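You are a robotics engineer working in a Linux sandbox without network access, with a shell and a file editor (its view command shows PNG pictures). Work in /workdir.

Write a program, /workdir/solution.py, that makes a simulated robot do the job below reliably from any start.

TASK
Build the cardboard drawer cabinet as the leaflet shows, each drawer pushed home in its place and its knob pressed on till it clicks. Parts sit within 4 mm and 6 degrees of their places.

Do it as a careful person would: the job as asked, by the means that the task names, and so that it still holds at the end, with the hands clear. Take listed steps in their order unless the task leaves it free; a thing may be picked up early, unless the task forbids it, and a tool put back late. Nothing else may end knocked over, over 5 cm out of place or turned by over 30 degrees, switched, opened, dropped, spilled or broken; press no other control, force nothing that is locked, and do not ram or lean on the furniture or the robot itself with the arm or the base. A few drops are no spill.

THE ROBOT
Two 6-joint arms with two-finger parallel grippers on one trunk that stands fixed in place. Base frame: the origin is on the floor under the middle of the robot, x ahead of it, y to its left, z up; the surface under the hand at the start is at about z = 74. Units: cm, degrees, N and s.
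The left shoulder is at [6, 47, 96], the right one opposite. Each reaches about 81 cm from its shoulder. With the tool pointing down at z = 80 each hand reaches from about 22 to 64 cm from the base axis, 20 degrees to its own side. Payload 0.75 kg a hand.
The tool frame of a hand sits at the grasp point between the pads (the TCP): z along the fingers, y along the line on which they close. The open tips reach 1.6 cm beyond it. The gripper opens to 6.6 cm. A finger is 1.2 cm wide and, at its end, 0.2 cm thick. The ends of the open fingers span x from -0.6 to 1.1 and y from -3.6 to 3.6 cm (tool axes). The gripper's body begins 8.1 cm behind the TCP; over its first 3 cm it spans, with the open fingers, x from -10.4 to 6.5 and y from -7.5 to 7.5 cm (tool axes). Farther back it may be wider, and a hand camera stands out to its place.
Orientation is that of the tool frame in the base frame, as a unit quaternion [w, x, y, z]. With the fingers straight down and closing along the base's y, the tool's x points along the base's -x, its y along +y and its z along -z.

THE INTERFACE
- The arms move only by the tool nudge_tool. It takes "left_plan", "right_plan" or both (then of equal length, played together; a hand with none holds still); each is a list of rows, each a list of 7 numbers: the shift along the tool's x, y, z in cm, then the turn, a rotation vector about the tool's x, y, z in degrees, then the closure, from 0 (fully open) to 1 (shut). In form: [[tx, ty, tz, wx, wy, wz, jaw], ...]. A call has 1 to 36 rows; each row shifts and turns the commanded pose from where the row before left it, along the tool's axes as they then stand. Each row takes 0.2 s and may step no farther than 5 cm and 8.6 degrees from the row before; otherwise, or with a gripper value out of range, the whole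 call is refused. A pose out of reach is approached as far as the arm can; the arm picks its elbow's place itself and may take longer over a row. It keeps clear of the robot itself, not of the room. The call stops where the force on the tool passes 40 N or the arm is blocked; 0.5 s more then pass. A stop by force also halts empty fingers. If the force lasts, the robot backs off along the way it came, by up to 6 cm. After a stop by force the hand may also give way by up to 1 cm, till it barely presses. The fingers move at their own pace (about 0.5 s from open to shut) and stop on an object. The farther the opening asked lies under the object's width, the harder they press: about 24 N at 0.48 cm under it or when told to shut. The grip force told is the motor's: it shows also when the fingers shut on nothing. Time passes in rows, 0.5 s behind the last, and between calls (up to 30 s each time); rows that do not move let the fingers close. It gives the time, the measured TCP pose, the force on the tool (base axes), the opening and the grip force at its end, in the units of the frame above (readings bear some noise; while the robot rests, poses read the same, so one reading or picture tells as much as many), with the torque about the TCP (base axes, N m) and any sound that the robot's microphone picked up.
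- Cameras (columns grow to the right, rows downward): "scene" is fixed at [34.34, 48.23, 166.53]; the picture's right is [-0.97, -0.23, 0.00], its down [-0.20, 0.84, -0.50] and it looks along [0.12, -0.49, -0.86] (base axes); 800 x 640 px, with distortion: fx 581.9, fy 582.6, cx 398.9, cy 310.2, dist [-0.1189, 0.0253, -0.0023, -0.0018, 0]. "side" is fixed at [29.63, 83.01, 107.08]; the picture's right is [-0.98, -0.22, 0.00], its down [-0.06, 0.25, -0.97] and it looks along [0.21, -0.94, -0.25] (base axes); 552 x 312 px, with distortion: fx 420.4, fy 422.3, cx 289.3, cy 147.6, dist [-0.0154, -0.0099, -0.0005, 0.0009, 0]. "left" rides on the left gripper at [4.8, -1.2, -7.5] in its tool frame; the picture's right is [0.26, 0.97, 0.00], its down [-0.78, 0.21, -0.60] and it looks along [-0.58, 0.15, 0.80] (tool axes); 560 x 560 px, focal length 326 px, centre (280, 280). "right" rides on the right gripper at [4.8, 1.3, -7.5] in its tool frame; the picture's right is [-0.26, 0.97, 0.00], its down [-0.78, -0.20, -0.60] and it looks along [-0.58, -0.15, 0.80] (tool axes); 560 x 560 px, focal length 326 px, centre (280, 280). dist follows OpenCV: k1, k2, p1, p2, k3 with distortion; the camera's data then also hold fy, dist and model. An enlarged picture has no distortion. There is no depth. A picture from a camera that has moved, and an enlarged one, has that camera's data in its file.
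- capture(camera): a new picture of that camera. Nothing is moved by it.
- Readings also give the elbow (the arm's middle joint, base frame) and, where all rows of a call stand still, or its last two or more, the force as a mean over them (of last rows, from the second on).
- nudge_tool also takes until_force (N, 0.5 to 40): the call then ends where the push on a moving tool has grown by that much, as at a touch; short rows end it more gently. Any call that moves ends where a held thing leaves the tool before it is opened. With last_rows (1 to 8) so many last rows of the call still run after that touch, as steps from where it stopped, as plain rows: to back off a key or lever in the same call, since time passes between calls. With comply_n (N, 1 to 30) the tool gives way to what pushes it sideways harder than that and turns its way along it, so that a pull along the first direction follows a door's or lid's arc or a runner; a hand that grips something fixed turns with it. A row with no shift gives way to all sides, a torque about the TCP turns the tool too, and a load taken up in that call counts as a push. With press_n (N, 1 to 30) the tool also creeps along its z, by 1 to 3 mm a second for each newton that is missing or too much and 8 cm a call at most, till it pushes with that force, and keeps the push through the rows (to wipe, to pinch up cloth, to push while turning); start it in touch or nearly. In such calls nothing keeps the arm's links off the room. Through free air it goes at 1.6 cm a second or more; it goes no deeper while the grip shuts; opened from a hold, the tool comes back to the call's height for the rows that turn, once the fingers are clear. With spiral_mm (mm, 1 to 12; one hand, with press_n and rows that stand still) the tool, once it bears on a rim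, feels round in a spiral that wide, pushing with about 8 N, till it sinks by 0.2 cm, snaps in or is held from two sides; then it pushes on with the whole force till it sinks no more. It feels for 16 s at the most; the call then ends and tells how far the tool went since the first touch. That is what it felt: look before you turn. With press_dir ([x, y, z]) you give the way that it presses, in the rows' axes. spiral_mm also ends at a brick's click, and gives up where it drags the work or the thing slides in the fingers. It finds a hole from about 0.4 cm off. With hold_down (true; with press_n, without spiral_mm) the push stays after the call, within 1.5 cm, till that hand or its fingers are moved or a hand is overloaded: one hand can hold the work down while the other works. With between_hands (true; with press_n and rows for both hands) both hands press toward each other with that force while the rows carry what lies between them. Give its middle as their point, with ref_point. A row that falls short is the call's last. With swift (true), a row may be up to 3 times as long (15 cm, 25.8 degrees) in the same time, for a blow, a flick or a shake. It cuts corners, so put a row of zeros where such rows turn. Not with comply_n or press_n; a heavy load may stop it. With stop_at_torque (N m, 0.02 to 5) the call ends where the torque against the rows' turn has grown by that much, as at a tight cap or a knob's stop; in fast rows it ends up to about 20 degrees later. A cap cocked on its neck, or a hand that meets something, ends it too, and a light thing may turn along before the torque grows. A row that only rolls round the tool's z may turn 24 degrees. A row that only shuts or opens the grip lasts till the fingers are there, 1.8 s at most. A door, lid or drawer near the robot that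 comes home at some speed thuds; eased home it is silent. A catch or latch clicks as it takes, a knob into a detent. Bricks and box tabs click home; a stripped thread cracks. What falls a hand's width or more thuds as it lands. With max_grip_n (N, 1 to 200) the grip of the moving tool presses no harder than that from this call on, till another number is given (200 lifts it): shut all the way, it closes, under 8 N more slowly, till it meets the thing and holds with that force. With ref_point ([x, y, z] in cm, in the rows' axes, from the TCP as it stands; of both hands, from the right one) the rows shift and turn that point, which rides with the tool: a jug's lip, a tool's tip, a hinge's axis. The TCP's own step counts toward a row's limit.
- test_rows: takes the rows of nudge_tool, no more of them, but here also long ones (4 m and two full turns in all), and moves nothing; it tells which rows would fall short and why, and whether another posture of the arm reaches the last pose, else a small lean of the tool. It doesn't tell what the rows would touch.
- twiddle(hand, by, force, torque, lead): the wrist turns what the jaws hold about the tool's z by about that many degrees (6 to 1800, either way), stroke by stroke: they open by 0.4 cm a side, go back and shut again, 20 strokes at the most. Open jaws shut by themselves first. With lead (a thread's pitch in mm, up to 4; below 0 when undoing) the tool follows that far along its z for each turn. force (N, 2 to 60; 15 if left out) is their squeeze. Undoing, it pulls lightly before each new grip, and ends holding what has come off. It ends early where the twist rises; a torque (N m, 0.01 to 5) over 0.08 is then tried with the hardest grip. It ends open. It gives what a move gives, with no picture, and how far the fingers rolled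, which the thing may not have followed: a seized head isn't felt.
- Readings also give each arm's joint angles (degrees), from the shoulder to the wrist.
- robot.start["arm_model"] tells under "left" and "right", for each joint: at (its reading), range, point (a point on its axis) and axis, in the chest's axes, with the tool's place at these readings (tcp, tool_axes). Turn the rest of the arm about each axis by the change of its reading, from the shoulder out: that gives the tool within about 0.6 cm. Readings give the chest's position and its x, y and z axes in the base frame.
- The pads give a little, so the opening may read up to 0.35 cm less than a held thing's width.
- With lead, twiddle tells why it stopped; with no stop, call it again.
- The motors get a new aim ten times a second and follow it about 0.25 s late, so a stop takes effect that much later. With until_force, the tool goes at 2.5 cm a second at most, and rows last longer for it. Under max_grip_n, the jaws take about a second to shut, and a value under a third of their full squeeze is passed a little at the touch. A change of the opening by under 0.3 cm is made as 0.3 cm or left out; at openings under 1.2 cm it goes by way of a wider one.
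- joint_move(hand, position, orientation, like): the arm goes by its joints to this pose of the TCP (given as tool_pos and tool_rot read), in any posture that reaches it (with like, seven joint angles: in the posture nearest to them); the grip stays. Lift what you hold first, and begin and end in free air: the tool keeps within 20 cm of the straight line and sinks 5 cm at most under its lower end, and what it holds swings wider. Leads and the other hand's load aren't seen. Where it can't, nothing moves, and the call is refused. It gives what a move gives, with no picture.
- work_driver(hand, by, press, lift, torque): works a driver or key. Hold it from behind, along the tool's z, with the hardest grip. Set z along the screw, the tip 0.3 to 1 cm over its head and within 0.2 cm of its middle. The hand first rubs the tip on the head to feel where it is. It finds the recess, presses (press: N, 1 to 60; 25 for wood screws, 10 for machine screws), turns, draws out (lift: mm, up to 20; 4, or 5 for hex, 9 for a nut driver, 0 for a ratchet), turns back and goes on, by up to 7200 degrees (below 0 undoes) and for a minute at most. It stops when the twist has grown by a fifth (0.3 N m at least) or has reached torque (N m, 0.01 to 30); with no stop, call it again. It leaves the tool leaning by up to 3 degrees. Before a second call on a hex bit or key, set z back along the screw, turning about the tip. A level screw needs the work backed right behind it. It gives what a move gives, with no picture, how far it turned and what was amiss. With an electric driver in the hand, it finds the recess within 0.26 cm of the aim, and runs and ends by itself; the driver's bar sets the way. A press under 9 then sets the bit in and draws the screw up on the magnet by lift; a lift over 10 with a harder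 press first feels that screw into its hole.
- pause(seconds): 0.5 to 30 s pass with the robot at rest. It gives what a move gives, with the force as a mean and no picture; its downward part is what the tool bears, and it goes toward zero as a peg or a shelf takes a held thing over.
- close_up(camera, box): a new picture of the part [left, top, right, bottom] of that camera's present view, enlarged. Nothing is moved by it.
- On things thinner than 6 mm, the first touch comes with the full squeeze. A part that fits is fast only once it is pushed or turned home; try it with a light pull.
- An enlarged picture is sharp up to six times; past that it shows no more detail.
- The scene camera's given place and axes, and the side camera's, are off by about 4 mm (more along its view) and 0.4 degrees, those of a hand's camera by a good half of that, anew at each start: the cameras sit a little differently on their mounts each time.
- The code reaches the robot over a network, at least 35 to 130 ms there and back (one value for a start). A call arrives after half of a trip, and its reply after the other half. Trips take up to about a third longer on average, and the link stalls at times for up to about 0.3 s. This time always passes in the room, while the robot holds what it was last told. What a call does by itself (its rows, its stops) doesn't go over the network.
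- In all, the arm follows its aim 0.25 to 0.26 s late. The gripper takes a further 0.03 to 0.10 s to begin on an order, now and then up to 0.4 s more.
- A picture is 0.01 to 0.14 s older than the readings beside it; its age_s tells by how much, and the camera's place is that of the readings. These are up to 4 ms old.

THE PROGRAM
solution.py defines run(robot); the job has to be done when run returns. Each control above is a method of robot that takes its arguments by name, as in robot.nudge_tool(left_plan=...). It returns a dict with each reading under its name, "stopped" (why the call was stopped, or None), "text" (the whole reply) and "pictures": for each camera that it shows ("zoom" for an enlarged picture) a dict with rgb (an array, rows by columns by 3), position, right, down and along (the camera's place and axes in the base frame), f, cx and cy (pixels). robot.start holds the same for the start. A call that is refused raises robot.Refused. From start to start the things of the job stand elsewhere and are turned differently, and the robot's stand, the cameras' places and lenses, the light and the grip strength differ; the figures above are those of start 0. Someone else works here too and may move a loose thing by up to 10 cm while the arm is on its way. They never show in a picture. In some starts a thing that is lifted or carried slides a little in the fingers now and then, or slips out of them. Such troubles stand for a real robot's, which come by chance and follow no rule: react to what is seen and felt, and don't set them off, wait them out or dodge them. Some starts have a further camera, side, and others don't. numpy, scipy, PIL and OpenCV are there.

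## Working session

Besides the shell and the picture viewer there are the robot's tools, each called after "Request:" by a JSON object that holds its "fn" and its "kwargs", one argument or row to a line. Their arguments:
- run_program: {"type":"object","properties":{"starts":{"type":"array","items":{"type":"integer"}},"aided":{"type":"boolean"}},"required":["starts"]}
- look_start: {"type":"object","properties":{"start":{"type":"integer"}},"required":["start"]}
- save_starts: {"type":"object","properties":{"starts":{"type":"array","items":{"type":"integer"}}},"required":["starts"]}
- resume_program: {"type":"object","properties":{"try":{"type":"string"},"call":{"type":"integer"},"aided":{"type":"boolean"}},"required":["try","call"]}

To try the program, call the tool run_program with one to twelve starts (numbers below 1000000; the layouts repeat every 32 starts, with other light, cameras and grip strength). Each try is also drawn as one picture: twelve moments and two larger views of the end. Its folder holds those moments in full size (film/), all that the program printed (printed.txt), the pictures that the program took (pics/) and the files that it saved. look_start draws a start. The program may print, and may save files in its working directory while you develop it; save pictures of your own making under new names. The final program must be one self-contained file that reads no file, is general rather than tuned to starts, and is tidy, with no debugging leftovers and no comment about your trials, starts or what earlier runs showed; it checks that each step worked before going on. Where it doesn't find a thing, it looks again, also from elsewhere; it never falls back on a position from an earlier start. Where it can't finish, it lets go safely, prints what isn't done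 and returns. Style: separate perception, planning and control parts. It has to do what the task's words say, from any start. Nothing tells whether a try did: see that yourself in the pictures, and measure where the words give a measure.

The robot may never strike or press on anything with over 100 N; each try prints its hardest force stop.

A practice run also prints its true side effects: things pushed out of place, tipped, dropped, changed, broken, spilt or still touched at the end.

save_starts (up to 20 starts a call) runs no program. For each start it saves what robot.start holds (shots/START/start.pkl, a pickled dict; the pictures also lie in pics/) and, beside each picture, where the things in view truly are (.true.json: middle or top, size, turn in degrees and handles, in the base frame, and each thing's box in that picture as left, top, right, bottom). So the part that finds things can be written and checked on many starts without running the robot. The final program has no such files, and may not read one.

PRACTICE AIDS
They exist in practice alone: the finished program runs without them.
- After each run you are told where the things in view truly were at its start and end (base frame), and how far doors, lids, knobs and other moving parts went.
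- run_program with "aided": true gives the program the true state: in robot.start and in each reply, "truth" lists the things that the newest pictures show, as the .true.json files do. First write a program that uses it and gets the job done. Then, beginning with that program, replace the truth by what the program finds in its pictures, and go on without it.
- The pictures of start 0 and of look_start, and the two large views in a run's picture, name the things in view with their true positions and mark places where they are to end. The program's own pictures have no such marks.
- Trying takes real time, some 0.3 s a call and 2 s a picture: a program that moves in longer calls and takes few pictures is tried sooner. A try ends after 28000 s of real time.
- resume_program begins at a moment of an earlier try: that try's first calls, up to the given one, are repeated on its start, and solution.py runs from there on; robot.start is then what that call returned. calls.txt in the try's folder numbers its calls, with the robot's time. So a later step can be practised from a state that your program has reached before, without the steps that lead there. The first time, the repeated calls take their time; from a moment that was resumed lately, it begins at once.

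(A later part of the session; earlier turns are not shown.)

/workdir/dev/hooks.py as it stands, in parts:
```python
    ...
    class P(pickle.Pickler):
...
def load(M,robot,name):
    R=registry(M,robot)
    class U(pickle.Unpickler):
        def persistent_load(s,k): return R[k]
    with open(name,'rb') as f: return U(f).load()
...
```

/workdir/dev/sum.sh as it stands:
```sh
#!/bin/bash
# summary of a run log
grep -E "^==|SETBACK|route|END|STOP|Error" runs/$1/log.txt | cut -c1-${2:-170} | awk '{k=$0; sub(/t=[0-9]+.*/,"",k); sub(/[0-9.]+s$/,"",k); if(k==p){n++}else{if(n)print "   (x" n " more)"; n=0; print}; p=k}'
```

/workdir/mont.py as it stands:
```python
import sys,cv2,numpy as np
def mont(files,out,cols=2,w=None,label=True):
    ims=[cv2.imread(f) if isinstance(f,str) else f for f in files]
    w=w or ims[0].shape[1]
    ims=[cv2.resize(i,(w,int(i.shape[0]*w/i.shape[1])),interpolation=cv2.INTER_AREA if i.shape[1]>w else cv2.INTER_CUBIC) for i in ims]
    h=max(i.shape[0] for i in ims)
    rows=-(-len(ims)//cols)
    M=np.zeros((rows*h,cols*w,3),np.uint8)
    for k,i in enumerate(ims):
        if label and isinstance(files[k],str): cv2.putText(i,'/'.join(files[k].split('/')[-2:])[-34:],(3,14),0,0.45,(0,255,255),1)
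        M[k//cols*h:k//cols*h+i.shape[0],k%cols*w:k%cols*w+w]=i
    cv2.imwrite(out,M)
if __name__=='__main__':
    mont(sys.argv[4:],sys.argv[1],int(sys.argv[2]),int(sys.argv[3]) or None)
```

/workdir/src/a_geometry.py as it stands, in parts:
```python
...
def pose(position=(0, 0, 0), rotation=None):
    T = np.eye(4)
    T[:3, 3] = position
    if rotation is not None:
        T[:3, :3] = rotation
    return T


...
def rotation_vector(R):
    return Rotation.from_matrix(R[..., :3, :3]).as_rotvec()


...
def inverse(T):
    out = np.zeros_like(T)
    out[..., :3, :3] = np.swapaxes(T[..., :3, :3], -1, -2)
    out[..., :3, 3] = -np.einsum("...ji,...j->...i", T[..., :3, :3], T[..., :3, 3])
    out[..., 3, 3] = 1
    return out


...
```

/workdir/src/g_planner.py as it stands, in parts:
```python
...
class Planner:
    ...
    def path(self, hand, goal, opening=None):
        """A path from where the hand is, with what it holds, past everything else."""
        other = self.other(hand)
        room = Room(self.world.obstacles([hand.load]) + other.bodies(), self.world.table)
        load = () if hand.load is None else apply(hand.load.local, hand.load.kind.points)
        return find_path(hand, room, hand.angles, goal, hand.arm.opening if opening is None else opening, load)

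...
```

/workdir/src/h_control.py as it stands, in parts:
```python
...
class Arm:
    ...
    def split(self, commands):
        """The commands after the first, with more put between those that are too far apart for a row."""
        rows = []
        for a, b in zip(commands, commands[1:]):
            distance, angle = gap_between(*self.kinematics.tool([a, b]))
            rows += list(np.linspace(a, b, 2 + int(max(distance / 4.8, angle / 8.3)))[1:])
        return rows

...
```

View /workdir/v/m.png

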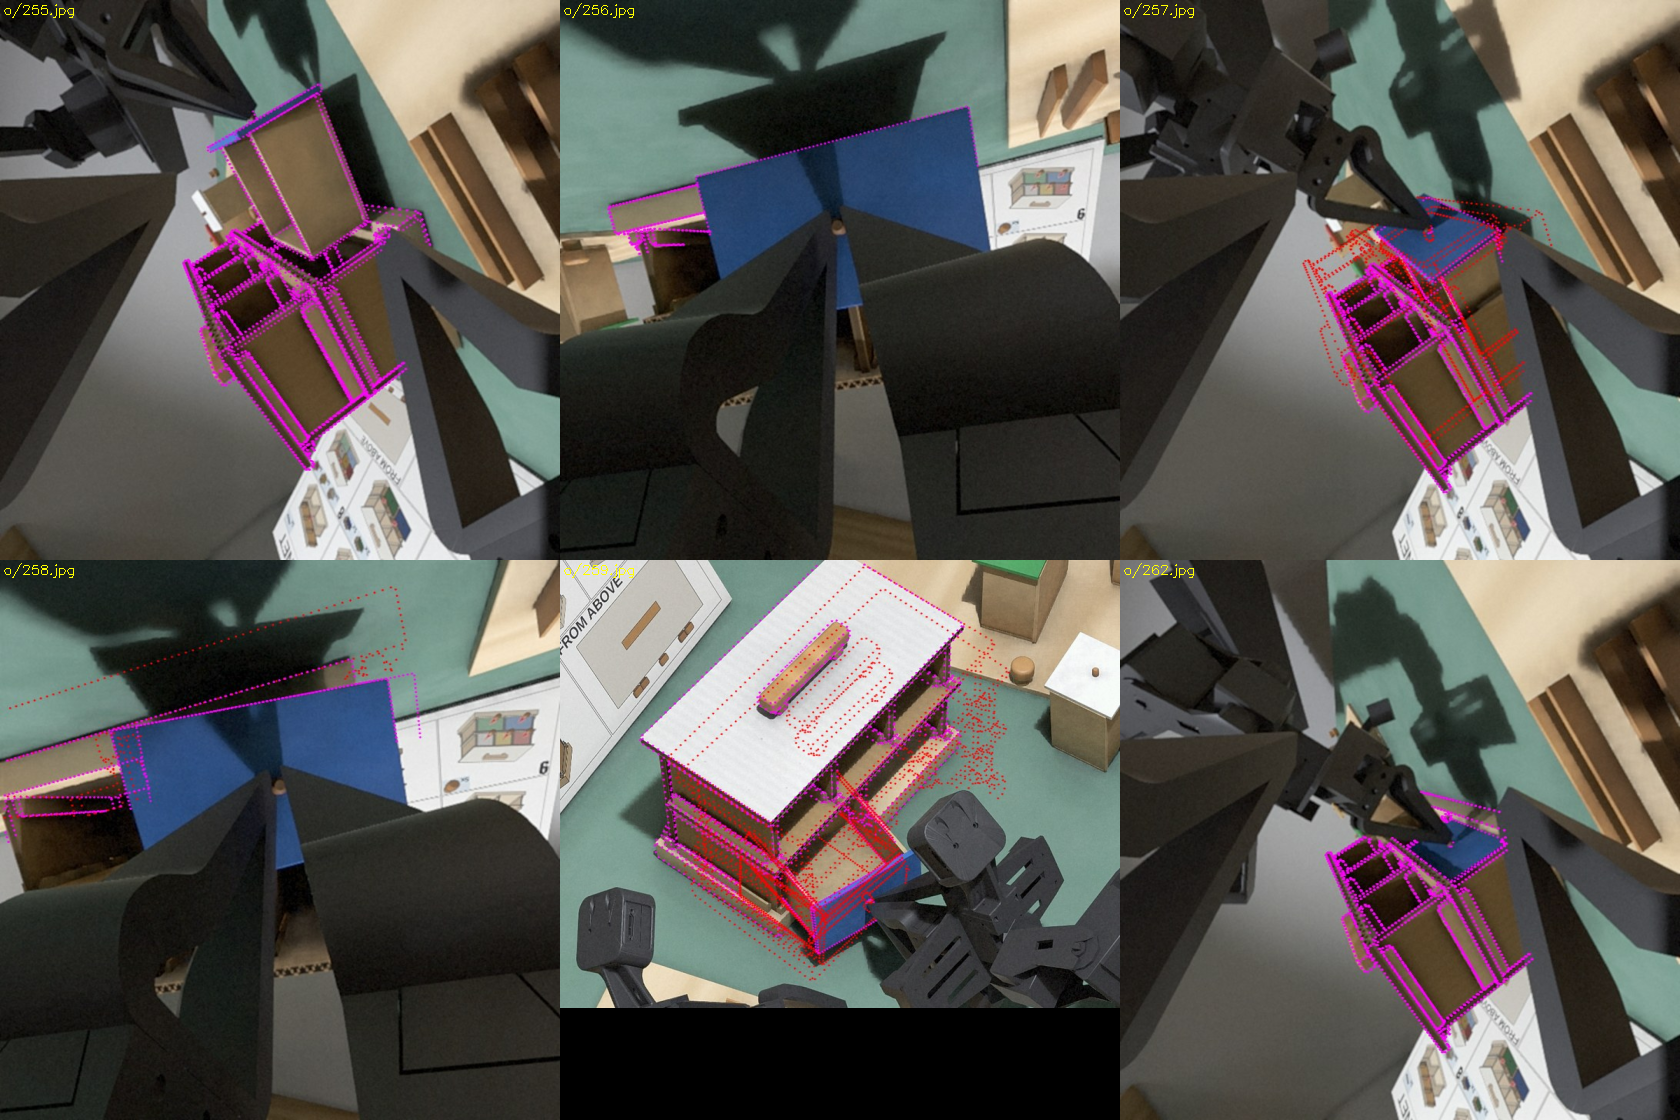

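```bash
cd /workdir; ls runs/014_start5/pics | tail -5; ls runs/014_start5/m | grep -E "^25[5-9]"; sed -n 600,616p runs/014_start5/calls.txt | cut -c1-200; python - <<'E'
import json,glob
f=sorted(glob.glob('/workdir/shots/5/pics/*.true.json'))[:1]
for x in f:
    d=json.load(open(x)); print(json.dumps(d)[:900])
E
```

```text
857_right.png
859_right.json
859_right.png
861_right.json
861_right.png
255_blue_drawer_307.pkl
255_plinth_306.pkl
257_blue_drawer_309.pkl
257_plinth_308.pkl
600 828.1 s nudge_tool
601 829.1 s nudge_tool
602 830.1 s nudge_tool
603 831.0 s nudge_tool
604 831.1 s capture
605 831.2 s capture
606 833.5 s nudge_tool
607 834.4 s nudge_tool
608 835.5 s nudge_tool
609 836.5 s nudge_tool
610 841.6 s nudge_tool
611 841.7 s capture
612 841.8 s capture
613 841.9 s close_up
614 849.2 s nudge_tool
615 852.0 s nudge_tool
616 852.0 s capture
{"time_s": 0.0, "things": [{"name": "cabinet plinth", "centre": [52.5, -10.8, 75.7], "size": [21.2, 11.3, 3.4], "yaw": 99.0, "tilt": 0, "foot_top_z": [74.0, 77.4], "box": [36, 199, 202, 304]}, {"name": "cabinet wall", "centre": [48.8, 31.9, 77.4], "size": [0.6, 9.0, 5.6], "yaw": -90.0, "tilt": 0, "foot_top_z": [74.6, 80.2], "box": [459, 267, 526, 357]}, {"name": "cabinet wall", "centre": [48.8, 28.0, 77.4], "size": [0.6, 9.0, 5.6], "yaw": -90.0, "tilt": 0, "foot_top_z": [74.6, 80.2], "box": [439, 259, 481, 343]}, {"name": "cabinet wall", "centre": [48.8, 24.1, 77.4], "size": [0.6, 9.0, 5.6], "yaw": -90.0, "tilt": 0, "foot_top_z": [74.6, 80.2], "box": [432, 306, 441, 318]}, {"name": "cabinet wall", "centre": [48.8, 20.2, 77.4], "size": [0.6, 9.0, 5.6], "yaw": -90.0, "tilt": 0, "foot_top_z": [74.6, 80.2], "box": [368, 286, 391, 341]}, {"name": "cabinet wall", "centre": [48.8, 16.3, 77.4], 
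```

```bash
cd /workdir; cat > dev/seg.sh <<'E'
#!/bin/bash
# seg.sh run from to : first sight of each thing in each picture
awk "/$2/{f=1} f{print} f&&/$3/&&!/$2/{exit}" runs/$1/log.txt | awk '/^   #/{k=$1 $3; if(seen[k]++) next} {print}' | cut -c1-${4:-130} | grep -v " -- " | sed 's/ wide//'
E
chmod +x dev/seg.sh; dev/seg.sh 014_start0 "^== roof" "SETBACK"; python mont.py v/m.png 3 500 $(dev/seg.sh 014_start0 "^== roof" "SETBACK" | grep -o "#[0-9]*" | uniq | tr -d '#' | tail -9 | sed 's/.*/runs\/014_start0\/o\/&.jpg/')
```

```text
== roof t=610 call=466 real=1228
  route pick l w1.34 tilt40 c0.7 | fit l w1.34 tilt40 c0.7 0.1s
 pick roof  t=610 call=466 real=1228
   #188 left roof s0.77 n278 c0.79 ok [-0.18  0.08  0.  ] [-0.5 -0.  -0.1]
    settle 0.32 -> 0.12 in 1
   #189 left roof s0.69 n271 c0.73 ok [-0.01  0.01 -0.05] [-0.2  0.1 -0. ]
    settle 0.14 -> 0.11 in 3
  close_on left roof  t=624 call=475 real=1246
    shut 1.31 of 1.34 off [-0.12  0.    0.07]
   #190 left roof(held) s0.57 n232 c0.64 ok [ 0.06  0.03 -0.02] [ 0.7  0.1 -0. ]
 tell_direction left t=627 call=478 real=1252
   #191 left roof(held) s0.36 n225 c0.88 ok [0.19 0.   0.49] [ 0.8 -1.2 -0.1]
      surprise 41
   #192 scene roof(held) s0.28 n442 c0.05 NO [0.04 0.09 0.22] [-1.  -1.1 -0.6]
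   #193 left roof(held) s0.54 n224 c0.83 ok [ 0.01 -0.    0.01] [0.  0.1 0. ]
   #194 scene roof(held) s0.28 n436 c0.08 NO [-0.14  0.    0.01] [ 0.3  0.1 -0.1]
   #195 side roof(held) s0.47 n459 c0.63 ok [-0.04  0.07  0.03] [0.3 0.1 0. ]
  route hand over l w1.34 tilt36 c0.2,r w0.60 tilt37 c0.2[36.  5. 92.] | fit r w0.60 tilt90 c3.2F 0.1s
 hand_over roof   t=638 call=485 real=1283
   #196 left roof(held) s0.59 n208 c0.62 ok [ 0.03 -0.    0.03] [-0.   0.2  0.1]
   #197 scene roof(held) s0.73 n201 c0.91 ok [-0.03 -0.08 -0.05] [0.7 0.2 0. ]
   #198 right roof(held) s0.44 n468 c0.58 ok [-0.02  0.13  0.04] [ 0.4 -0.4 -0.2]
    settle 0.30 -> 0.06 in 3
   #199 right roof(held) s0.59 n440 c0.58 ok [ 0.01  0.04 -0.03] [-0.1  0.  -0.1]
    settle 0.30 -> 0.09 in 1
  close_on right roof  t=660 call=497 real=1317
!! SETBACK the right hand shut to 1.0 cm on the roof t=663 call=500
```

View /workdir/v/m.png

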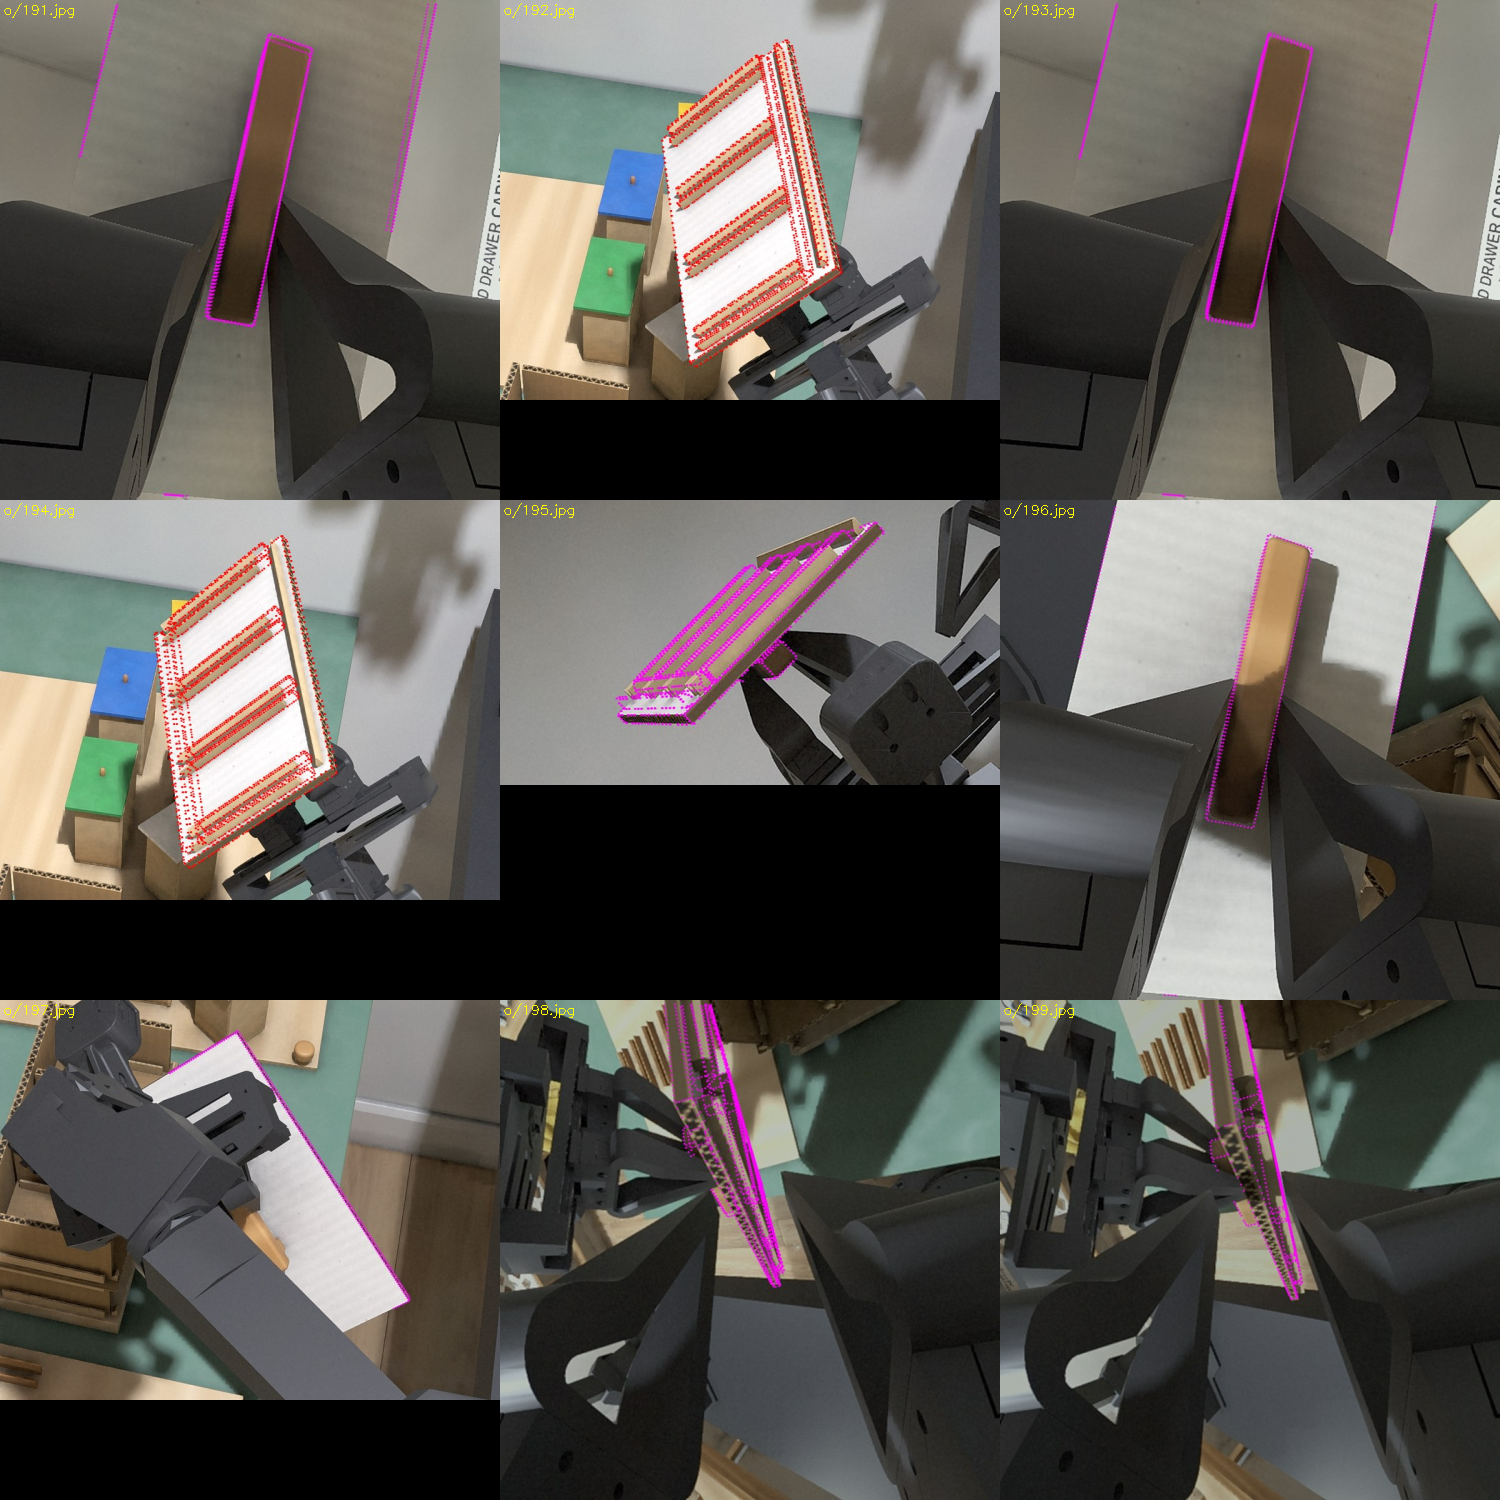

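```bash
cd /workdir; dev/sum.sh 014_start14 | grep -v "route fit" | tail -22 | cut -c1-140; dev/seg.sh 014_start14 "^== upper wall 4" "does not go in" | grep -v " back \| plinth " | tail -42; grep TRUTH runs/014_start14/log.txt | tail -2 | sed 's/wall\[/w[/g; s/ y0//g; s/ t0//g'
```

```text
== upper wall 2 t=450 call=334 real=947
  route pick l w0.60 tilt28 c0.5 | fit l w0.60 tilt29 c0.3 0.3s
   (x1 more)
== upper wall 3 t=504 call=379 real=1050
  route pick l w0.60 tilt43 c1.8F | fit l w0.60 tilt44 c1.5 0.3s
   (x1 more)
!! SETBACK the wall does not go in t=582 call=447
== upper wall 4 t=608 call=476 real=1261
  route pick l w0.60 tilt14 c0.1 | hand over l w0.60 tilt75 c0.3F,r w0.60 tilt74 c0.3[36. -6. 93.] | fit r w0.60 tilt14 c0.1 0.3s
  route hand over l w0.60 tilt74 c0.3F,r w0.60 tilt74 c0.3[36. -6. 93.] | fit r w0.60 tilt14 c0.1 0.2s
!! SETBACK the left arm finds no way t=650 call=503
!! SETBACK the left arm finds no way t=650 call=503
!! SETBACK the left arm finds no way t=650 call=503
!! SETBACK the left arm finds no way t=650 call=503
!! SETBACK the left arm finds no way t=650 call=503
!! SETBACK the left arm finds no way t=650 call=503
!! SETBACK the left arm finds no way t=650 call=503
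!! SETBACK the left arm finds no way t=650 call=503
!! SETBACK the left arm finds no way t=650 call=503
!! SETBACK the left arm finds no way t=650 call=503
    self.skills.fit(thing, place, self.carry(thing, lambda: self.planner.route_to_place(thing, place, self.shunned)))
END t=650 calls=503 real=1373
 fit wall upper wall 4  t=650 call=503 real=1363
  post_watcher wall  t=650 call=503 real=1363
!! SETBACK the left arm finds no way t=650 call=503
  route fit r w0.60 tilt15 c0.1 0.2s
 fit wall upper wall 4  t=650 call=503 real=1368
  post_watcher wall  t=650 call=503 real=1368
!! SETBACK the left arm finds no way t=650 call=503
Traceback (most recent call last):
  File "/workdir/dev/hooks.py", line 142, in run
    else: M.run(robot)
          ~~~~~^^^^^^^
  File "/workdir/src/l_job.py", line 107, in run
    job.build()
    ~~~~~~~~~^^
  File "/workdir/src/l_job.py", line 100, in build
    self.persist(self.fill, places[0])
    ~~~~~~~~~~~~^^^^^^^^^^^^^^^^^^^^^^
  File "/workdir/dev/hooks.py", line 130, in persist2
    try: return persist(self,task,*a)
                ~~~~~~~^^^^^^^^^^^^^^
  File "/workdir/src/l_job.py", line 26, in persist
    return task(*arguments)
  File "/workdir/src/l_job.py", line 84, in fill
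    self.skills.fit(thing, place, self.carry(thing, lambda: self.planner.route_to_place(thing, place, self.shunned)))
    ~~~~~~~~~~~~~~~^^^^^^^^^^^^^^^^^^^^^^^^^^^^^^^^^^^^^^^^^^^^^^^^^^^^^^^^^^^^^^^^^^^^^^^^^^^^^^^^^^^^^^^^^^^^^^^^^^
  File "/workdir/dev/hooks.py", line 98, in g
    r=f(self,*a,**k)
  File "/workdir/src/k2_fitting.py", line 67, in fit
    stroke, near = self.line_up(thing, place, stroke)
                   ~~~~~~~~~~~~^^^^^^^^^^^^^^^^^^^^^^
  File "/workdir/src/k2_fitting.py", line 43, in line_up
    near = self.post_watcher(thing, stroke)
  File "/workdir/dev/hooks.py", line 98, in g
    r=f(self,*a,**k)
  File "/workdir/src/k2_fitting.py", line 36, in post_watcher
    self.motion.go(watcher, angles, FULL_OPENING)
    ~~~~~~~~~~~~~~^^^^^^^^^^^^^^^^^^^^^^^^^^^^^^^
  File "/workdir/src/i_motion.py", line 47, in go
    raise Setback(f"the {hand.side} arm finds no way")
i_motion.Setback: the left arm finds no way

END t=650 calls=503 real=1373
  TRUTH plinth [50.3, -1.6, 75.7] -90.0 w[ 3.2 -0.3 11. ]; w[-3.2 -0.5 11. ]; w[-9.6 -0.7 11. ]; w[ 9.5 -0.4  4.8] t180; w[ 0.  -0.4  4.8]; w[-9.7 -0.4  4.8]; back[-0.1  4.5  7.9]; deck[ 0.  -0.8  8.1]
  TRUTH plinth [50.3, -1.6, 75.7] -90.0 w[ 3.2 -0.3 11. ]; w[-3.2 -0.5 11. ]; w[-9.6 -0.7 11. ]; w[ 9.5 -0.4  4.8] t180; w[ 0.  -0.4  4.8]; w[-9.7 -0.4  4.8]; back[-0.1  4.5  7.9]; deck[ 0.  -0.8  8.1]
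```

```bash
cd /workdir; dev/seg.sh 014_start12 "^== upper wall 4" "SETBACK" | tail -22; grep TRUTH runs/014_start12/log.txt | tail -2 | sed 's/wall\[/w[/g; s/ y0//g; s/ t0//g'
```

```text
    settle 0.11 -> 0.12 in 0
   #161 right wall(held) s0.49 n251 c0.87 ok [-0.07  0.02 -0.14] [-0.4 -0.1  0.1]
    settle 0.20 -> 0.15 in 4
  close_on right wall  t=540 call=367 real=1092
    shut 0.49 of 0.60 off [-0.14 -0.    0.04]
   #162 right wall(held) s0.69 n193 c0.86 ok [ 0.04 -0.16  0.2 ] [-0.5  0.2  0.6]
   #163 left wall(held) s0.72 n244 c0.93 ok [ 0.13 -0.18  0.07] [-0.4 -0.8 -0.1]
  route fit r w0.60 tilt15 c0.1 0.2s
 fit wall upper wall 4  t=550 call=373 real=1109
  post_watcher wall  t=550 call=373 real=1109
    watcher ['right'] [ 43. -13. 101.]
   #164 right plinth s0.36 n286 c0.24 NO [-0.02 -0.04 -0.2 ] [ 0.1 -0.  -0. ]
   #165 scene plinth s0.60 n480 c0.76 ok [-0.07 -0.03  0.03] [0.3 0.1 0.1]
   #166 side plinth s0.50 n465 c0.63 ok [-0.01  0.02 -0.03] [-0.  -0.   0.1]
   #164 right back s0.65 n47 c0.87 ok [-0.06  0.07 -0.16] [-0.2  0.3  0.2]
   #165 scene back s0.69 n275 c0.95 ok [ 0.01 -0.04  0.02] [ 0.1  0.2 -0. ]
   #166 side back s0.68 n126 c0.89 ok [-0.03 -0.   -0.02] [ 0.1 -0.1  0.1]
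   #164 right wall(held) s0.52 n165 c0.94 ok [ 0.02 -0.05  0.17] [-0.1  0.   0.1]
   #165 scene wall(held) s0.62 n135 c0.97 ok [-0.04 -0.05  0.11] [-0.  -0.  -0.6]
   #166 side wall(held) s0.78 n115 c0.97 ok [-0.02  0.01 -0.09] [-0.1 -0.4  0.1]
   #167 right plinth s0.37 n147 c0.20 NO [ 0.02  0.03 -0.03] [0.2 0.1 0. ]
!! SETBACK the cabinet is not where it was t=560 call=379
  TRUTH plinth [49.9, -3.3, 75.7] -90.0 w[ 3.3 -0.4 11. ]; w[-3.1 -0.6 11. ]; w[-9.5 -0.5 11. ]; w[ 9.6 -0.5  4.8] t180; w[ 0.  -0.5  4.8]; w[-9.6 -0.6  4.8]; back[0.  4.5 7.9]; deck[ 0.1 -0.9  8.1]
  TRUTH plinth [49.9, -3.3, 75.7] -90.0 w[ 9.6 -0.9 13. ] t180; w[ 3.3 -0.4 11. ]; w[-3.1 -0.6 11. ]; w[-9.5 -0.5 11. ]; w[ 9.6 -0.5  4.8] t180; w[ 0.  -0.5  4.8]; w[-9.6 -0.6  4.8]; back[0.  4.5 7.9]; deck[ 0.1 -0.9  8.1]
```

```bash
cd /workdir; dev/seg.sh 014_start14 "^ fit wall upper wall 3" "does not go in" | grep -v " back " | tail -48 | cut -c1-100;  python mont.py v/m.png 3 520 runs/014_start12/o/{164,167}.jpg $(dev/seg.sh 014_start14 "^ fit wall upper wall 3" "does not go in" | grep -o "#[0-9]*" | uniq | tr -d '#' | tail -4 | sed 's/.*/runs\/014_start14\/o\/&.jpg/')
```

```text
   #162 side wall(held) s0.76 n114 c0.97 ok [ 0.    0.02 -0.02] [-0.  -0.1 -0.1]
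   #163 right plinth s0.47 n345 c0.71 ok [ 0.05  0.01 -0.08] [-0.1 -0.3  0. ]
   #164 left plinth s0.44 n251 c0.34 ok [ 0.02 -0.1   0.02] [ 0.1 -0.   0. ]
   #163 right wall(held) s0.82 n166 c0.96 ok [-0.19 -0.09 -0.02] [0.3 0.5 0.2]
   #164 left wall(held) s0.52 n169 c0.86 ok [ 0.09 -0.    0.02] [ 0.1 -0.2  0.1]
    settle 0.12 -> 0.35 in 4
   #165 right plinth s0.46 n339 c0.64 ok [ 0.05  0.02 -0.04] [-0.1 -0.2  0. ]
   #166 left plinth s0.44 n228 c0.33 ok [-0.02 -0.02 -0.01] [ 0.   0.  -0.1]
   #165 right wall(held) s0.84 n169 c0.96 ok [-0.12 -0.02  0.02] [-0.1  0.4  0.1]
   #166 left wall(held) s0.52 n168 c0.89 ok [ 0.11 -0.   -0.01] [ 0.  -0.3 -0.1]
    settle 0.16 -> 0.22 in 4
   #167 right plinth s0.52 n325 c0.67 ok [0.23 0.02 0.03] [-0.2  0.2 -0. ]
   #168 left plinth s0.50 n240 c0.42 ok [ 0.   -0.07  0.04] [0.  0.1 0.1]
   #169 scene plinth s0.47 n461 c0.65 ok [-0.01 -0.03 -0.  ] [0.1 0.  0.1]
   #167 right wall(held) s0.80 n120 c0.85 ok [-0.04 -0.02  0.18] [ 0.1 -1.6 -0.6]
   #168 left wall(held) s0.52 n144 c0.79 ok [ 0.04 -0.   -0.14] [0.2 1.5 0.4]
   #169 scene wall(held) s0.68 n130 c0.96 ok [-0.04  0.05 -0.08] [-0.   0.2  0.3]
   #170 right plinth s0.47 n349 c0.67 ok [-0.04  0.01 -0.03] [-0.1 -0.3 -0. ]
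   #171 left plinth s0.43 n250 c0.40 ok [-0.2   0.01  0.02] [ 0.  -0.1 -0. ]
   #170 right wall(held) s0.74 n169 c0.96 ok [-0.07 -0.03 -0.01] [-0.2 -0.1 -0.3]
   #171 left wall(held) s0.50 n160 c0.84 ok [0.07 0.13 0.02] [ 0.2 -0.1 -0.1]
    settle 0.31 -> 0.10 in 4
   #172 right plinth s0.51 n331 c0.69 ok [0.12 0.03 0.02] [-0.1  0.1 -0.1]
   #173 left plinth s0.46 n259 c0.42 ok [-0.   -0.07  0.02] [-0.  -0.1  0.1]
   #174 scene plinth s0.46 n464 c0.65 ok [-0.03 -0.03 -0.02] [ 0.2 -0.1  0.2]
   #172 right wall(held) s0.75 n126 c0.87 ok [-0.05 -0.05  0.08] [ 0.2 -1.6 -0.8]
   #173 left wall(held) s0.50 n123 c0.80 ok [ 0.04  0.03 -0.05] [-0.1  1.3  0.7]
   #174 scene wall(held) s0.64 n144 c0.96 ok [-0.08  0.02 -0.13] [-0.   0.2  0.4]
      surprise 27
   #175 right plinth s0.50 n360 c0.66 ok [-0.03  0.02 -0.04] [-0.1 -0.3 -0. ]
   #176 left plinth s0.44 n237 c0.34 ok [-0.13  0.01 -0.02] [ 0.  -0.2 -0.1]
   #175 right wall(held) s0.68 n164 c0.96 ok [ 0.01 -0.02 -0.14] [ 0.1 -0.4 -0.8]
   #176 left wall(held) s0.55 n157 c0.87 ok [0.   0.11 0.05] [0.2 0.1 0.2]
    settle 0.54 -> 0.18 in 4
   #177 right plinth s0.46 n344 c0.67 ok [-0.02  0.03 -0.04] [-0.1 -0.3 -0. ]
   #178 left plinth s0.41 n242 c0.33 ok [-0.05 -0.03 -0.02] [ 0.1  0.  -0. ]
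   #177 right wall(held) s0.70 n167 c0.96 ok [-0.21 -0.08 -0.07] [-0.3  0.5  0.2]
   #178 left wall(held) s0.42 n163 c0.92 ok [ 0.08 -0.01 -0.06] [0.2 0.1 0.1]
      surprise 49
      surprise 30
    settle 0.24 -> 0.24 in 4
   #179 right plinth s0.51 n338 c0.66 ok [-0.    0.04  0.03] [-0.1  0.2 -0.1]
   #180 left plinth s0.48 n256 c0.42 ok [-0.01 -0.02  0.01] [ 0.  -0.1  0.1]
   #181 scene plinth s0.54 n453 c0.66 ok [-0.14 -0.02 -0.02] [0.  0.2 0. ]
   #179 right wall(held) s0.76 n123 c0.86 ok [-0.05 -0.04  0.15] [ 0.2 -1.5 -0.9]
   #180 left wall(held) s0.49 n125 c0.81 ok [ 0.05  0.02 -0.13] [0.1 1.2 0.6]
   #181 scene wall(held) s0.66 n137 c0.96 ok [-0.06  0.02 -0.1 ] [0.  0.1 0.4]
!! SETBACK the wall does not go in t=582 call=447
```

View /workdir/v/m.png

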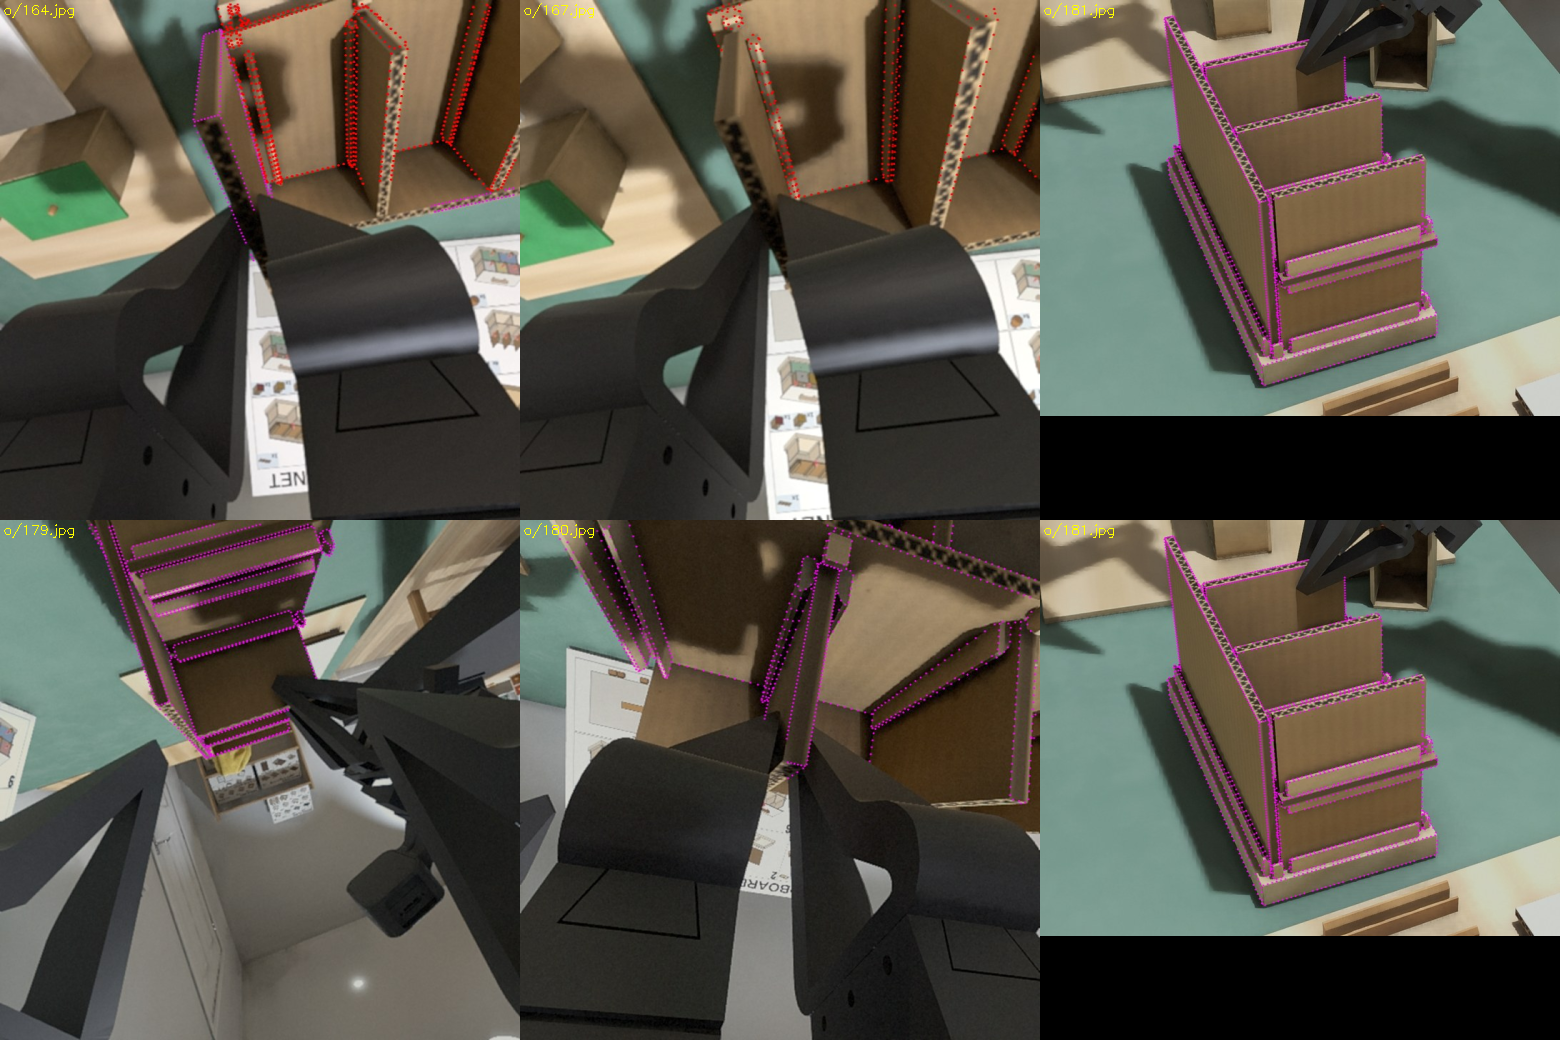

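```bash
cd /workdir; awk '$1>=405 && $1<=445' runs/014_start14/settle.txt | sed 's/err0/ /; s/sense/s/' | cut -c1-190 | head -24; cat runs/014_start*/log.txt | grep "settle" | awk '{n++; c+=$6; s+=$4; if($4>0.15)b++; if($4>0.25)d++} END{print n, c/n, s/n, b/n, d/n}'
```

```text
408 left   [-0.06 -0.12  0.59  0.31 -0.25 -0.2 ] err [-0.05 -0.02 -0.07 -0.04  0.38 -0.11] cmd [ 0.04 -0.34  0.67  0.32 -0.44 -0.55] s [ 1.  1. -1. -1.  1. -1.]
409 left   [-0.05 -0.02 -0.07 -0.04  0.38 -0.11] err [ 0.03  0.01 -0.23 -0.06  0.14 -0.2 ] cmd [ 0.14 -0.33  0.89  0.3  -0.91 -0.51] s [ 1.  1.  1. -1. -1. -1.]
410 left   [ 0.03  0.01 -0.23 -0.06  0.14 -0.2 ] err [ 0.04  0.17 -0.57 -0.11  0.13  0.24] cmd [-0.26 -0.33  1.03  0.65 -1.   -0.55] s [-1.  1.  1.  1. -1. -1.]
411 left   [ 0.04  0.17 -0.57 -0.11  0.13  0.24] err [-0.12  0.08 -0.2   0.04 -0.13  0.08] cmd [-0.34 -1.76  1.32  0.72 -1.1  -0.57] s [-1. -1.  1.  1. -1. -1.]
420 left   [-0.09 -0.19 -0.19 -0.2   0.17  0.65] err [ 0.03 -0.16 -0.38 -0.12  0.42  0.39] cmd [ 0.06 -0.51  0.82  0.55 -0.41 -0.39] s [ 1.  1.  1.  1. -1. -1.]
421 left   [ 0.03 -0.16 -0.38 -0.12  0.42  0.39] err [-0.17  0.22 -0.44  0.09  0.4   0.09] cmd [-0.37 -0.36  1.13  0.62 -0.67 -0.64] s [-1.  1.  1.  1. -1. -1.]
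422 left   [-0.17  0.22 -0.44  0.09  0.4   0.09] err [ 0.18  0.28 -0.43 -0.23  0.19  0.05] cmd [ 0.08 -1.85  1.45  0.26 -0.95 -0.6 ] s [ 1. -1.  1. -1. -1. -1.]
423 left   [ 0.18  0.28 -0.43 -0.23  0.19  0.05] err [ 0.05  0.21 -0.37 -0.08 -0.02 -0.07] cmd [-0.29 -2.07  1.74  0.63 -1.06 -0.62] s [-1. -1.  1.  1. -1. -1.]
433 left   [ 0.03 -0.08  0.97  0.17 -0.21 -0.48] err [ 0.02  0.12  0.55  0.24 -0.04 -0.1 ] cmd [-0.28 -0.    0.44  0.43 -0.34 -0.24] s [-1.  1. -1. -1.  1.  1.]
434 left   [ 0.02  0.12  0.55  0.24 -0.04 -0.1 ] err [-0.    0.22 -0.89 -0.33  0.51  0.26] cmd [-0.27 -1.72  0.02  0.22 -0.35 -0.25] s [-1. -1. -1. -1.  1.  1.]
435 left   [-0.    0.22 -0.89 -0.33  0.51  0.26] err [-0.03  0.05 -0.25 -0.08 -0.04  0.02] cmd [-0.28 -1.9   0.95  0.68 -0.72 -0.39] s [-1. -1.  1.  1. -1. -1.]
436 left   [-0.03  0.05 -0.25 -0.08 -0.04  0.02] err [-0.01 -0.55  0.87 -0.01 -0.69 -0.23] cmd [-0.05 -1.93  1.14  0.74 -0.73 -0.38] s [ 1. -1.  1.  1. -1. -1.]
439 left   [-0.03 -0.   -0.4  -0.09  0.22  0.37] err [-0.06 -0.09 -0.23 -0.05  0.48  0.69] cmd [-0.05 -1.64  0.66  0.75 -0.37 -0.28] s [ 1. -1.  1.  1. -1. -1.]
440 left   [-0.06 -0.09 -0.23 -0.05  0.48  0.69] err [-0.05  0.39 -0.86  0.    0.17 -0.03] cmd [ 0.    0.13  0.79  0.73 -0.63 -0.66] s [ 1.  1.  1.  1. -1. -1.]
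441 left   [-0.05  0.39 -0.86  0.    0.17 -0.03] err [-0.02  0.32 -0.11  0.24 -0.04 -0.04] cmd [ 0.08 -1.73  1.29  0.75 -0.73 -0.67] s [ 1. -1.  1.  1. -1. -1.]
442 left   [-0.02  0.32 -0.11  0.24 -0.04 -0.04] err [ 0.08  0.2  -0.04 -0.16 -0.1   0.01] cmd [ 0.08 -1.99  1.35  0.32 -0.74 -0.67] s [ 1. -1.  1. -1. -1. -1.]
223 2.40359 0.12713 0.219731 0.0807175
```

```bash
cd /workdir; cat > dev/mm.py <<'E'
"""list believed states in saved measure pickles"""
import sys,glob,re; sys.path.insert(0,'/workdir/dev'); sys.path.insert(0,'/workdir/src')
import hooks, l_job as M, numpy as np
run,a,b=sys.argv[1],int(sys.argv[2]),int(sys.argv[3])
for f in sorted(glob.glob('/workdir/runs/%s/m/*.pkl'%run),key=lambda f:int(f.split('_')[-1][:-4])):
    n=int(f.split('/')[-1][:3])
    if a<=n<=b and 'plinth' not in f:
        eyes,views,thing,lw=hooks.load(M,None,f); w=eyes.world; P=M.inverse(w.plinth.pose)
        T=P@thing.pose
        print(f.split('/')[-1],'at',T[:3,3],'rot',(M.rotation_vector(T)/M.DEG).round(1) if 'drawer' in f else '', 'force',[h.arm.force for h in w.hands.values()][1], 'plinth',w.plinth.pose[:3,3])
E
OMP_NUM_THREADS=1 python dev/mm.py 014_start5 247 292; dev/seg.sh 014_start5 "^ fit green drawer" "^== red" | grep " plinth \|push_home\|inspect" | cut -c1-100
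```

```text
247_blue_drawer_301.pkl at [ -5.25 -16.11   7.77] rot [0.7 0.5 0.2] force [-0.5  0.7  1.8] plinth [50.05 -8.24 74.01]
251_blue_drawer_303.pkl at [ -4.72 -14.4    5.61] rot [-0.1 -0.  -0.3] force [-0.4  0.1 -1.5] plinth [50.05 -8.24 74.01]
253_blue_drawer_305.pkl at [ -4.9  -14.29   5.4 ] rot [-0.   0.3 -0.1] force [-0.9 -3.1 -0.4] plinth [50.05 -8.24 74.01]
255_blue_drawer_307.pkl at [ -4.68 -14.24   5.07] rot [-0.1  0.  -0.1] force [ 0.8  2.5 -4.3] plinth [50.05 -8.25 74.01]
257_blue_drawer_309.pkl at [ -7.09 -10.63   5.26] rot [-0.3  0.9 -1.4] force [-5.4 -3.6  2.4] plinth [ 53.9  -10.59  74.01]
260_blue_drawer_311.pkl at [ -4.71 -14.92   5.21] rot [-0.5  0.4  0. ] force [-0.5  1.   0.2] plinth [ 53.93 -10.61  74.01]
262_blue_drawer_313.pkl at [-4.92 -5.02  4.77] rot [-0.2  0.1 -0. ] force [-2.9 -5.2  2.9] plinth [ 53.97 -10.71  74.01]
265_blue_drawer_315.pkl at [-4.8 -5.1  4.6] rot [0. 0. 0.] force [ 3.7  7.5 -4.6] plinth [ 54.01 -10.72  74.01]
269_red_drawer_316.pkl at [32.6  -6.81  9.  ] rot [-89.6 -13.7  13.2] force [ 4.6  3.3 -0.5] plinth [ 54.03 -10.71  74.  ]
269_green_drawer_317.pkl at [24.53 -0.91  8.93] rot [-89.6 -13.6  13.5] force [ 4.6  3.3 -0.5] plinth [ 54.03 -10.71  74.  ]
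269_knob_318.pkl at [ 27.01 -13.86   1.06] rot  force [ 4.6  3.3 -0.5] plinth [ 54.03 -10.71  74.  ]
269_knob_319.pkl at [22.61 -9.04  0.8 ] rot  force [ 4.6  3.3 -0.5] plinth [ 54.03 -10.71  74.  ]
269_yellow_drawer_320.pkl at [48.75 -2.01  8.79] rot [-80.3  69.8 -61.9] force [ 4.6  3.3 -0.5] plinth [ 54.03 -10.72  74.  ]
269_knob_321.pkl at [46.25 -9.3   0.83] rot  force [ 4.6  3.3 -0.5] plinth [ 54.03 -10.72  74.  ]
269_knob_322.pkl at [18.42 -5.99  0.71] rot  force [ 4.6  3.3 -0.5] plinth [ 54.03 -10.72  74.  ]
269_knob_323.pkl at [ 43.02 -16.54   2.25] rot  force [ 4.6  3.3 -0.5] plinth [ 54.03 -10.72  74.  ]
269_white_drawer_324.pkl at [ 16.53 -13.13   8.85] rot [-69.   63.3 -66. ] force [ 4.6  3.3 -0.5] plinth [ 54.03 -10.72  74.  ]
270_green_drawer_325.pkl at [24.52 -0.9   8.94] rot [-89.6 -13.6  13.5] force [-8.8 -1.7 -0.2] plinth [ 54.03 -10.72  74.  ]
270_red_drawer_326.pkl at [32.63 -6.81  8.98] rot [-89.5 -13.7  13.2] force [-8.8 -1.7 -0.2] plinth [ 54.04 -10.71  74.  ]
271_green_drawer_327.pkl at [24.51 -0.9   8.96] rot [-89.6 -13.6  13.5] force [ 4.9  1.5 -2.7] plinth [ 54.04 -10.71  74.  ]
271_red_drawer_328.pkl at [32.63 -6.8   8.96] rot [-89.5 -13.7  13.1] force [ 4.9  1.5 -2.7] plinth [ 54.04 -10.71  74.  ]
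272_green_drawer_329.pkl at [24.36 -1.02 16.42] rot [-89.6 -14.1  13.9] force [ 1.5  0.4 -4.5] plinth [ 54.04 -10.71  74.  ]
273_green_drawer_331.pkl at [  4.53 -16.19   7.54] rot [ 0.6  0.2 -0.1] force [0.3 1.1 1.8] plinth [ 54.05 -10.72  74.  ]
277_green_drawer_333.pkl at [  4.57 -14.48   5.3 ] rot [-0.2  0.7  0. ] force [-0.4 -0.9  1.1] plinth [ 54.04 -10.72  74.  ]
279_green_drawer_335.pkl at [ 4.66 -5.23  5.06] rot [-0.4  0.1 -0.1] force [-4.3 -5.1  2.7] plinth [ 54.11 -10.73  74.  ]
282_green_drawer_337.pkl at [ 4.8  -5.28  4.6 ] rot [0. 0. 0.] force [ 2.3  6.  -4.1] plinth [ 54.12 -10.74  74.  ]
286_green_drawer_339.pkl at [ 4.71 -5.1   4.74] rot [ 0.3 -0.1 -0.1] force [ 0.   1.5 -2.5] plinth [ 54.14 -10.73  73.99]
287_green_drawer_341.pkl at [ 4.74 -5.08  4.72] rot [ 0.3 -0.  -0.1] force [-3.1 -3.4  2.1] plinth [ 54.13 -10.72  74.  ]
288_green_drawer_343.pkl at [ 4.8  -4.84  4.6 ] rot [0. 0. 0.] force [ 3.3  5.3 -2.7] plinth [ 54.12 -10.75  74.  ]
291_red_drawer_344.pkl at [32.66 -6.82  8.89] rot [-89.5 -13.7  13.3] force [-5.9 -1.3  0.2] plinth [ 54.12 -10.74  74.  ]
292_red_drawer_345.pkl at [32.65 -6.83  8.9 ] rot [-89.5 -13.7  13.3] force [ 1.5 -0.2  2.3] plinth [ 54.13 -10.74  74.  ]
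   #273 left plinth s0.44 n433 c0.51 ok [ 0.01 -0.01 -0.01] [0.2 0.1 0.1]
   #274 right plinth s0.70 n162 c0.73 ok [0.07 0.16 0.  ] [ 0.1 -0.2 -0.1]
   #275 scene plinth s0.53 n448 c0.69 ok [ 0.05  0.   -0.03] [ 0.8 -0.1 -0.1]
   #276 side plinth s0.53 n126 c0.65 ok [-0.  0.  0.] [ 0.1  0.1 -0. ]
   #277 left plinth s0.41 n428 c0.55 ok [ 0.01 -0.01  0.02] [0.2 0.1 0.1]
   #278 right plinth s0.64 n63 c0.70 ok [ 0.03 -0.03 -0.02] [ 0.2 -0.1  0.2]
   #279 left plinth s0.27 n426 c0.56 NO [-0.03  0.1   0.02] [-0.4 -0.  -0.1]
   #280 right plinth s0.66 n96 c0.77 ok [-0.01 -0.01 -0.  ] [0.1 0.2 0.5]
   #281 scene plinth s0.37 n446 c0.56 ok [-0.    0.07 -0.01] [-0.  -0.4 -0.5]
  inspect green drawer green drawer   t=914 call=659 real=1854
   #282 left plinth s0.29 n429 c0.61 NO [-0.06 -0.02  0.03] [-0.3 -0.2 -0. ]
   #283 right plinth s0.47 n212 c0.41 ok [-0.03  0.07 -0.09] [-0.6  0.1  0.2]
   #284 scene plinth s0.36 n449 c0.58 ok [ 0.02 -0.   -0.02] [-0.2 -0.3 -0.3]
   #285 side plinth s0.48 n133 c0.72 ok [ 0.01 -0.05 -0.02] [-0.1  0.2  0.1]
 push_home green drawer t=914 call=663 real=1859
   #286 right plinth s0.49 n88 c0.69 ok [ 0.09 -0.02  0.04] [-0.3 -0.1 -0.2]
   #287 right plinth s0.48 n56 c0.74 ok [-0.03  0.02  0.02] [-0.3 -0.1 -0.1]
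  inspect green drawer green drawer   t=936 call=673 real=1879
   #288 right plinth s0.35 n167 c0.47 ok [0.   0.06 0.  ] [-0.2 -0.2 -0.2]
   #289 scene plinth s0.38 n451 c0.62 ok [ 0.03 -0.02 -0.02] [-0.1 -0.3 -0. ]
   #290 side plinth s0.35 n426 c0.60 ok [ 0.   -0.01 -0.  ] [-0.2 -0.  -0. ]
  TRUTH plinth [54.0, -10.7, 75.7] -107.0 wall[ 9.5  0.1 11. ] y0 t180; wall[ 3.2  0.1 11. ] y0 t0; 
```

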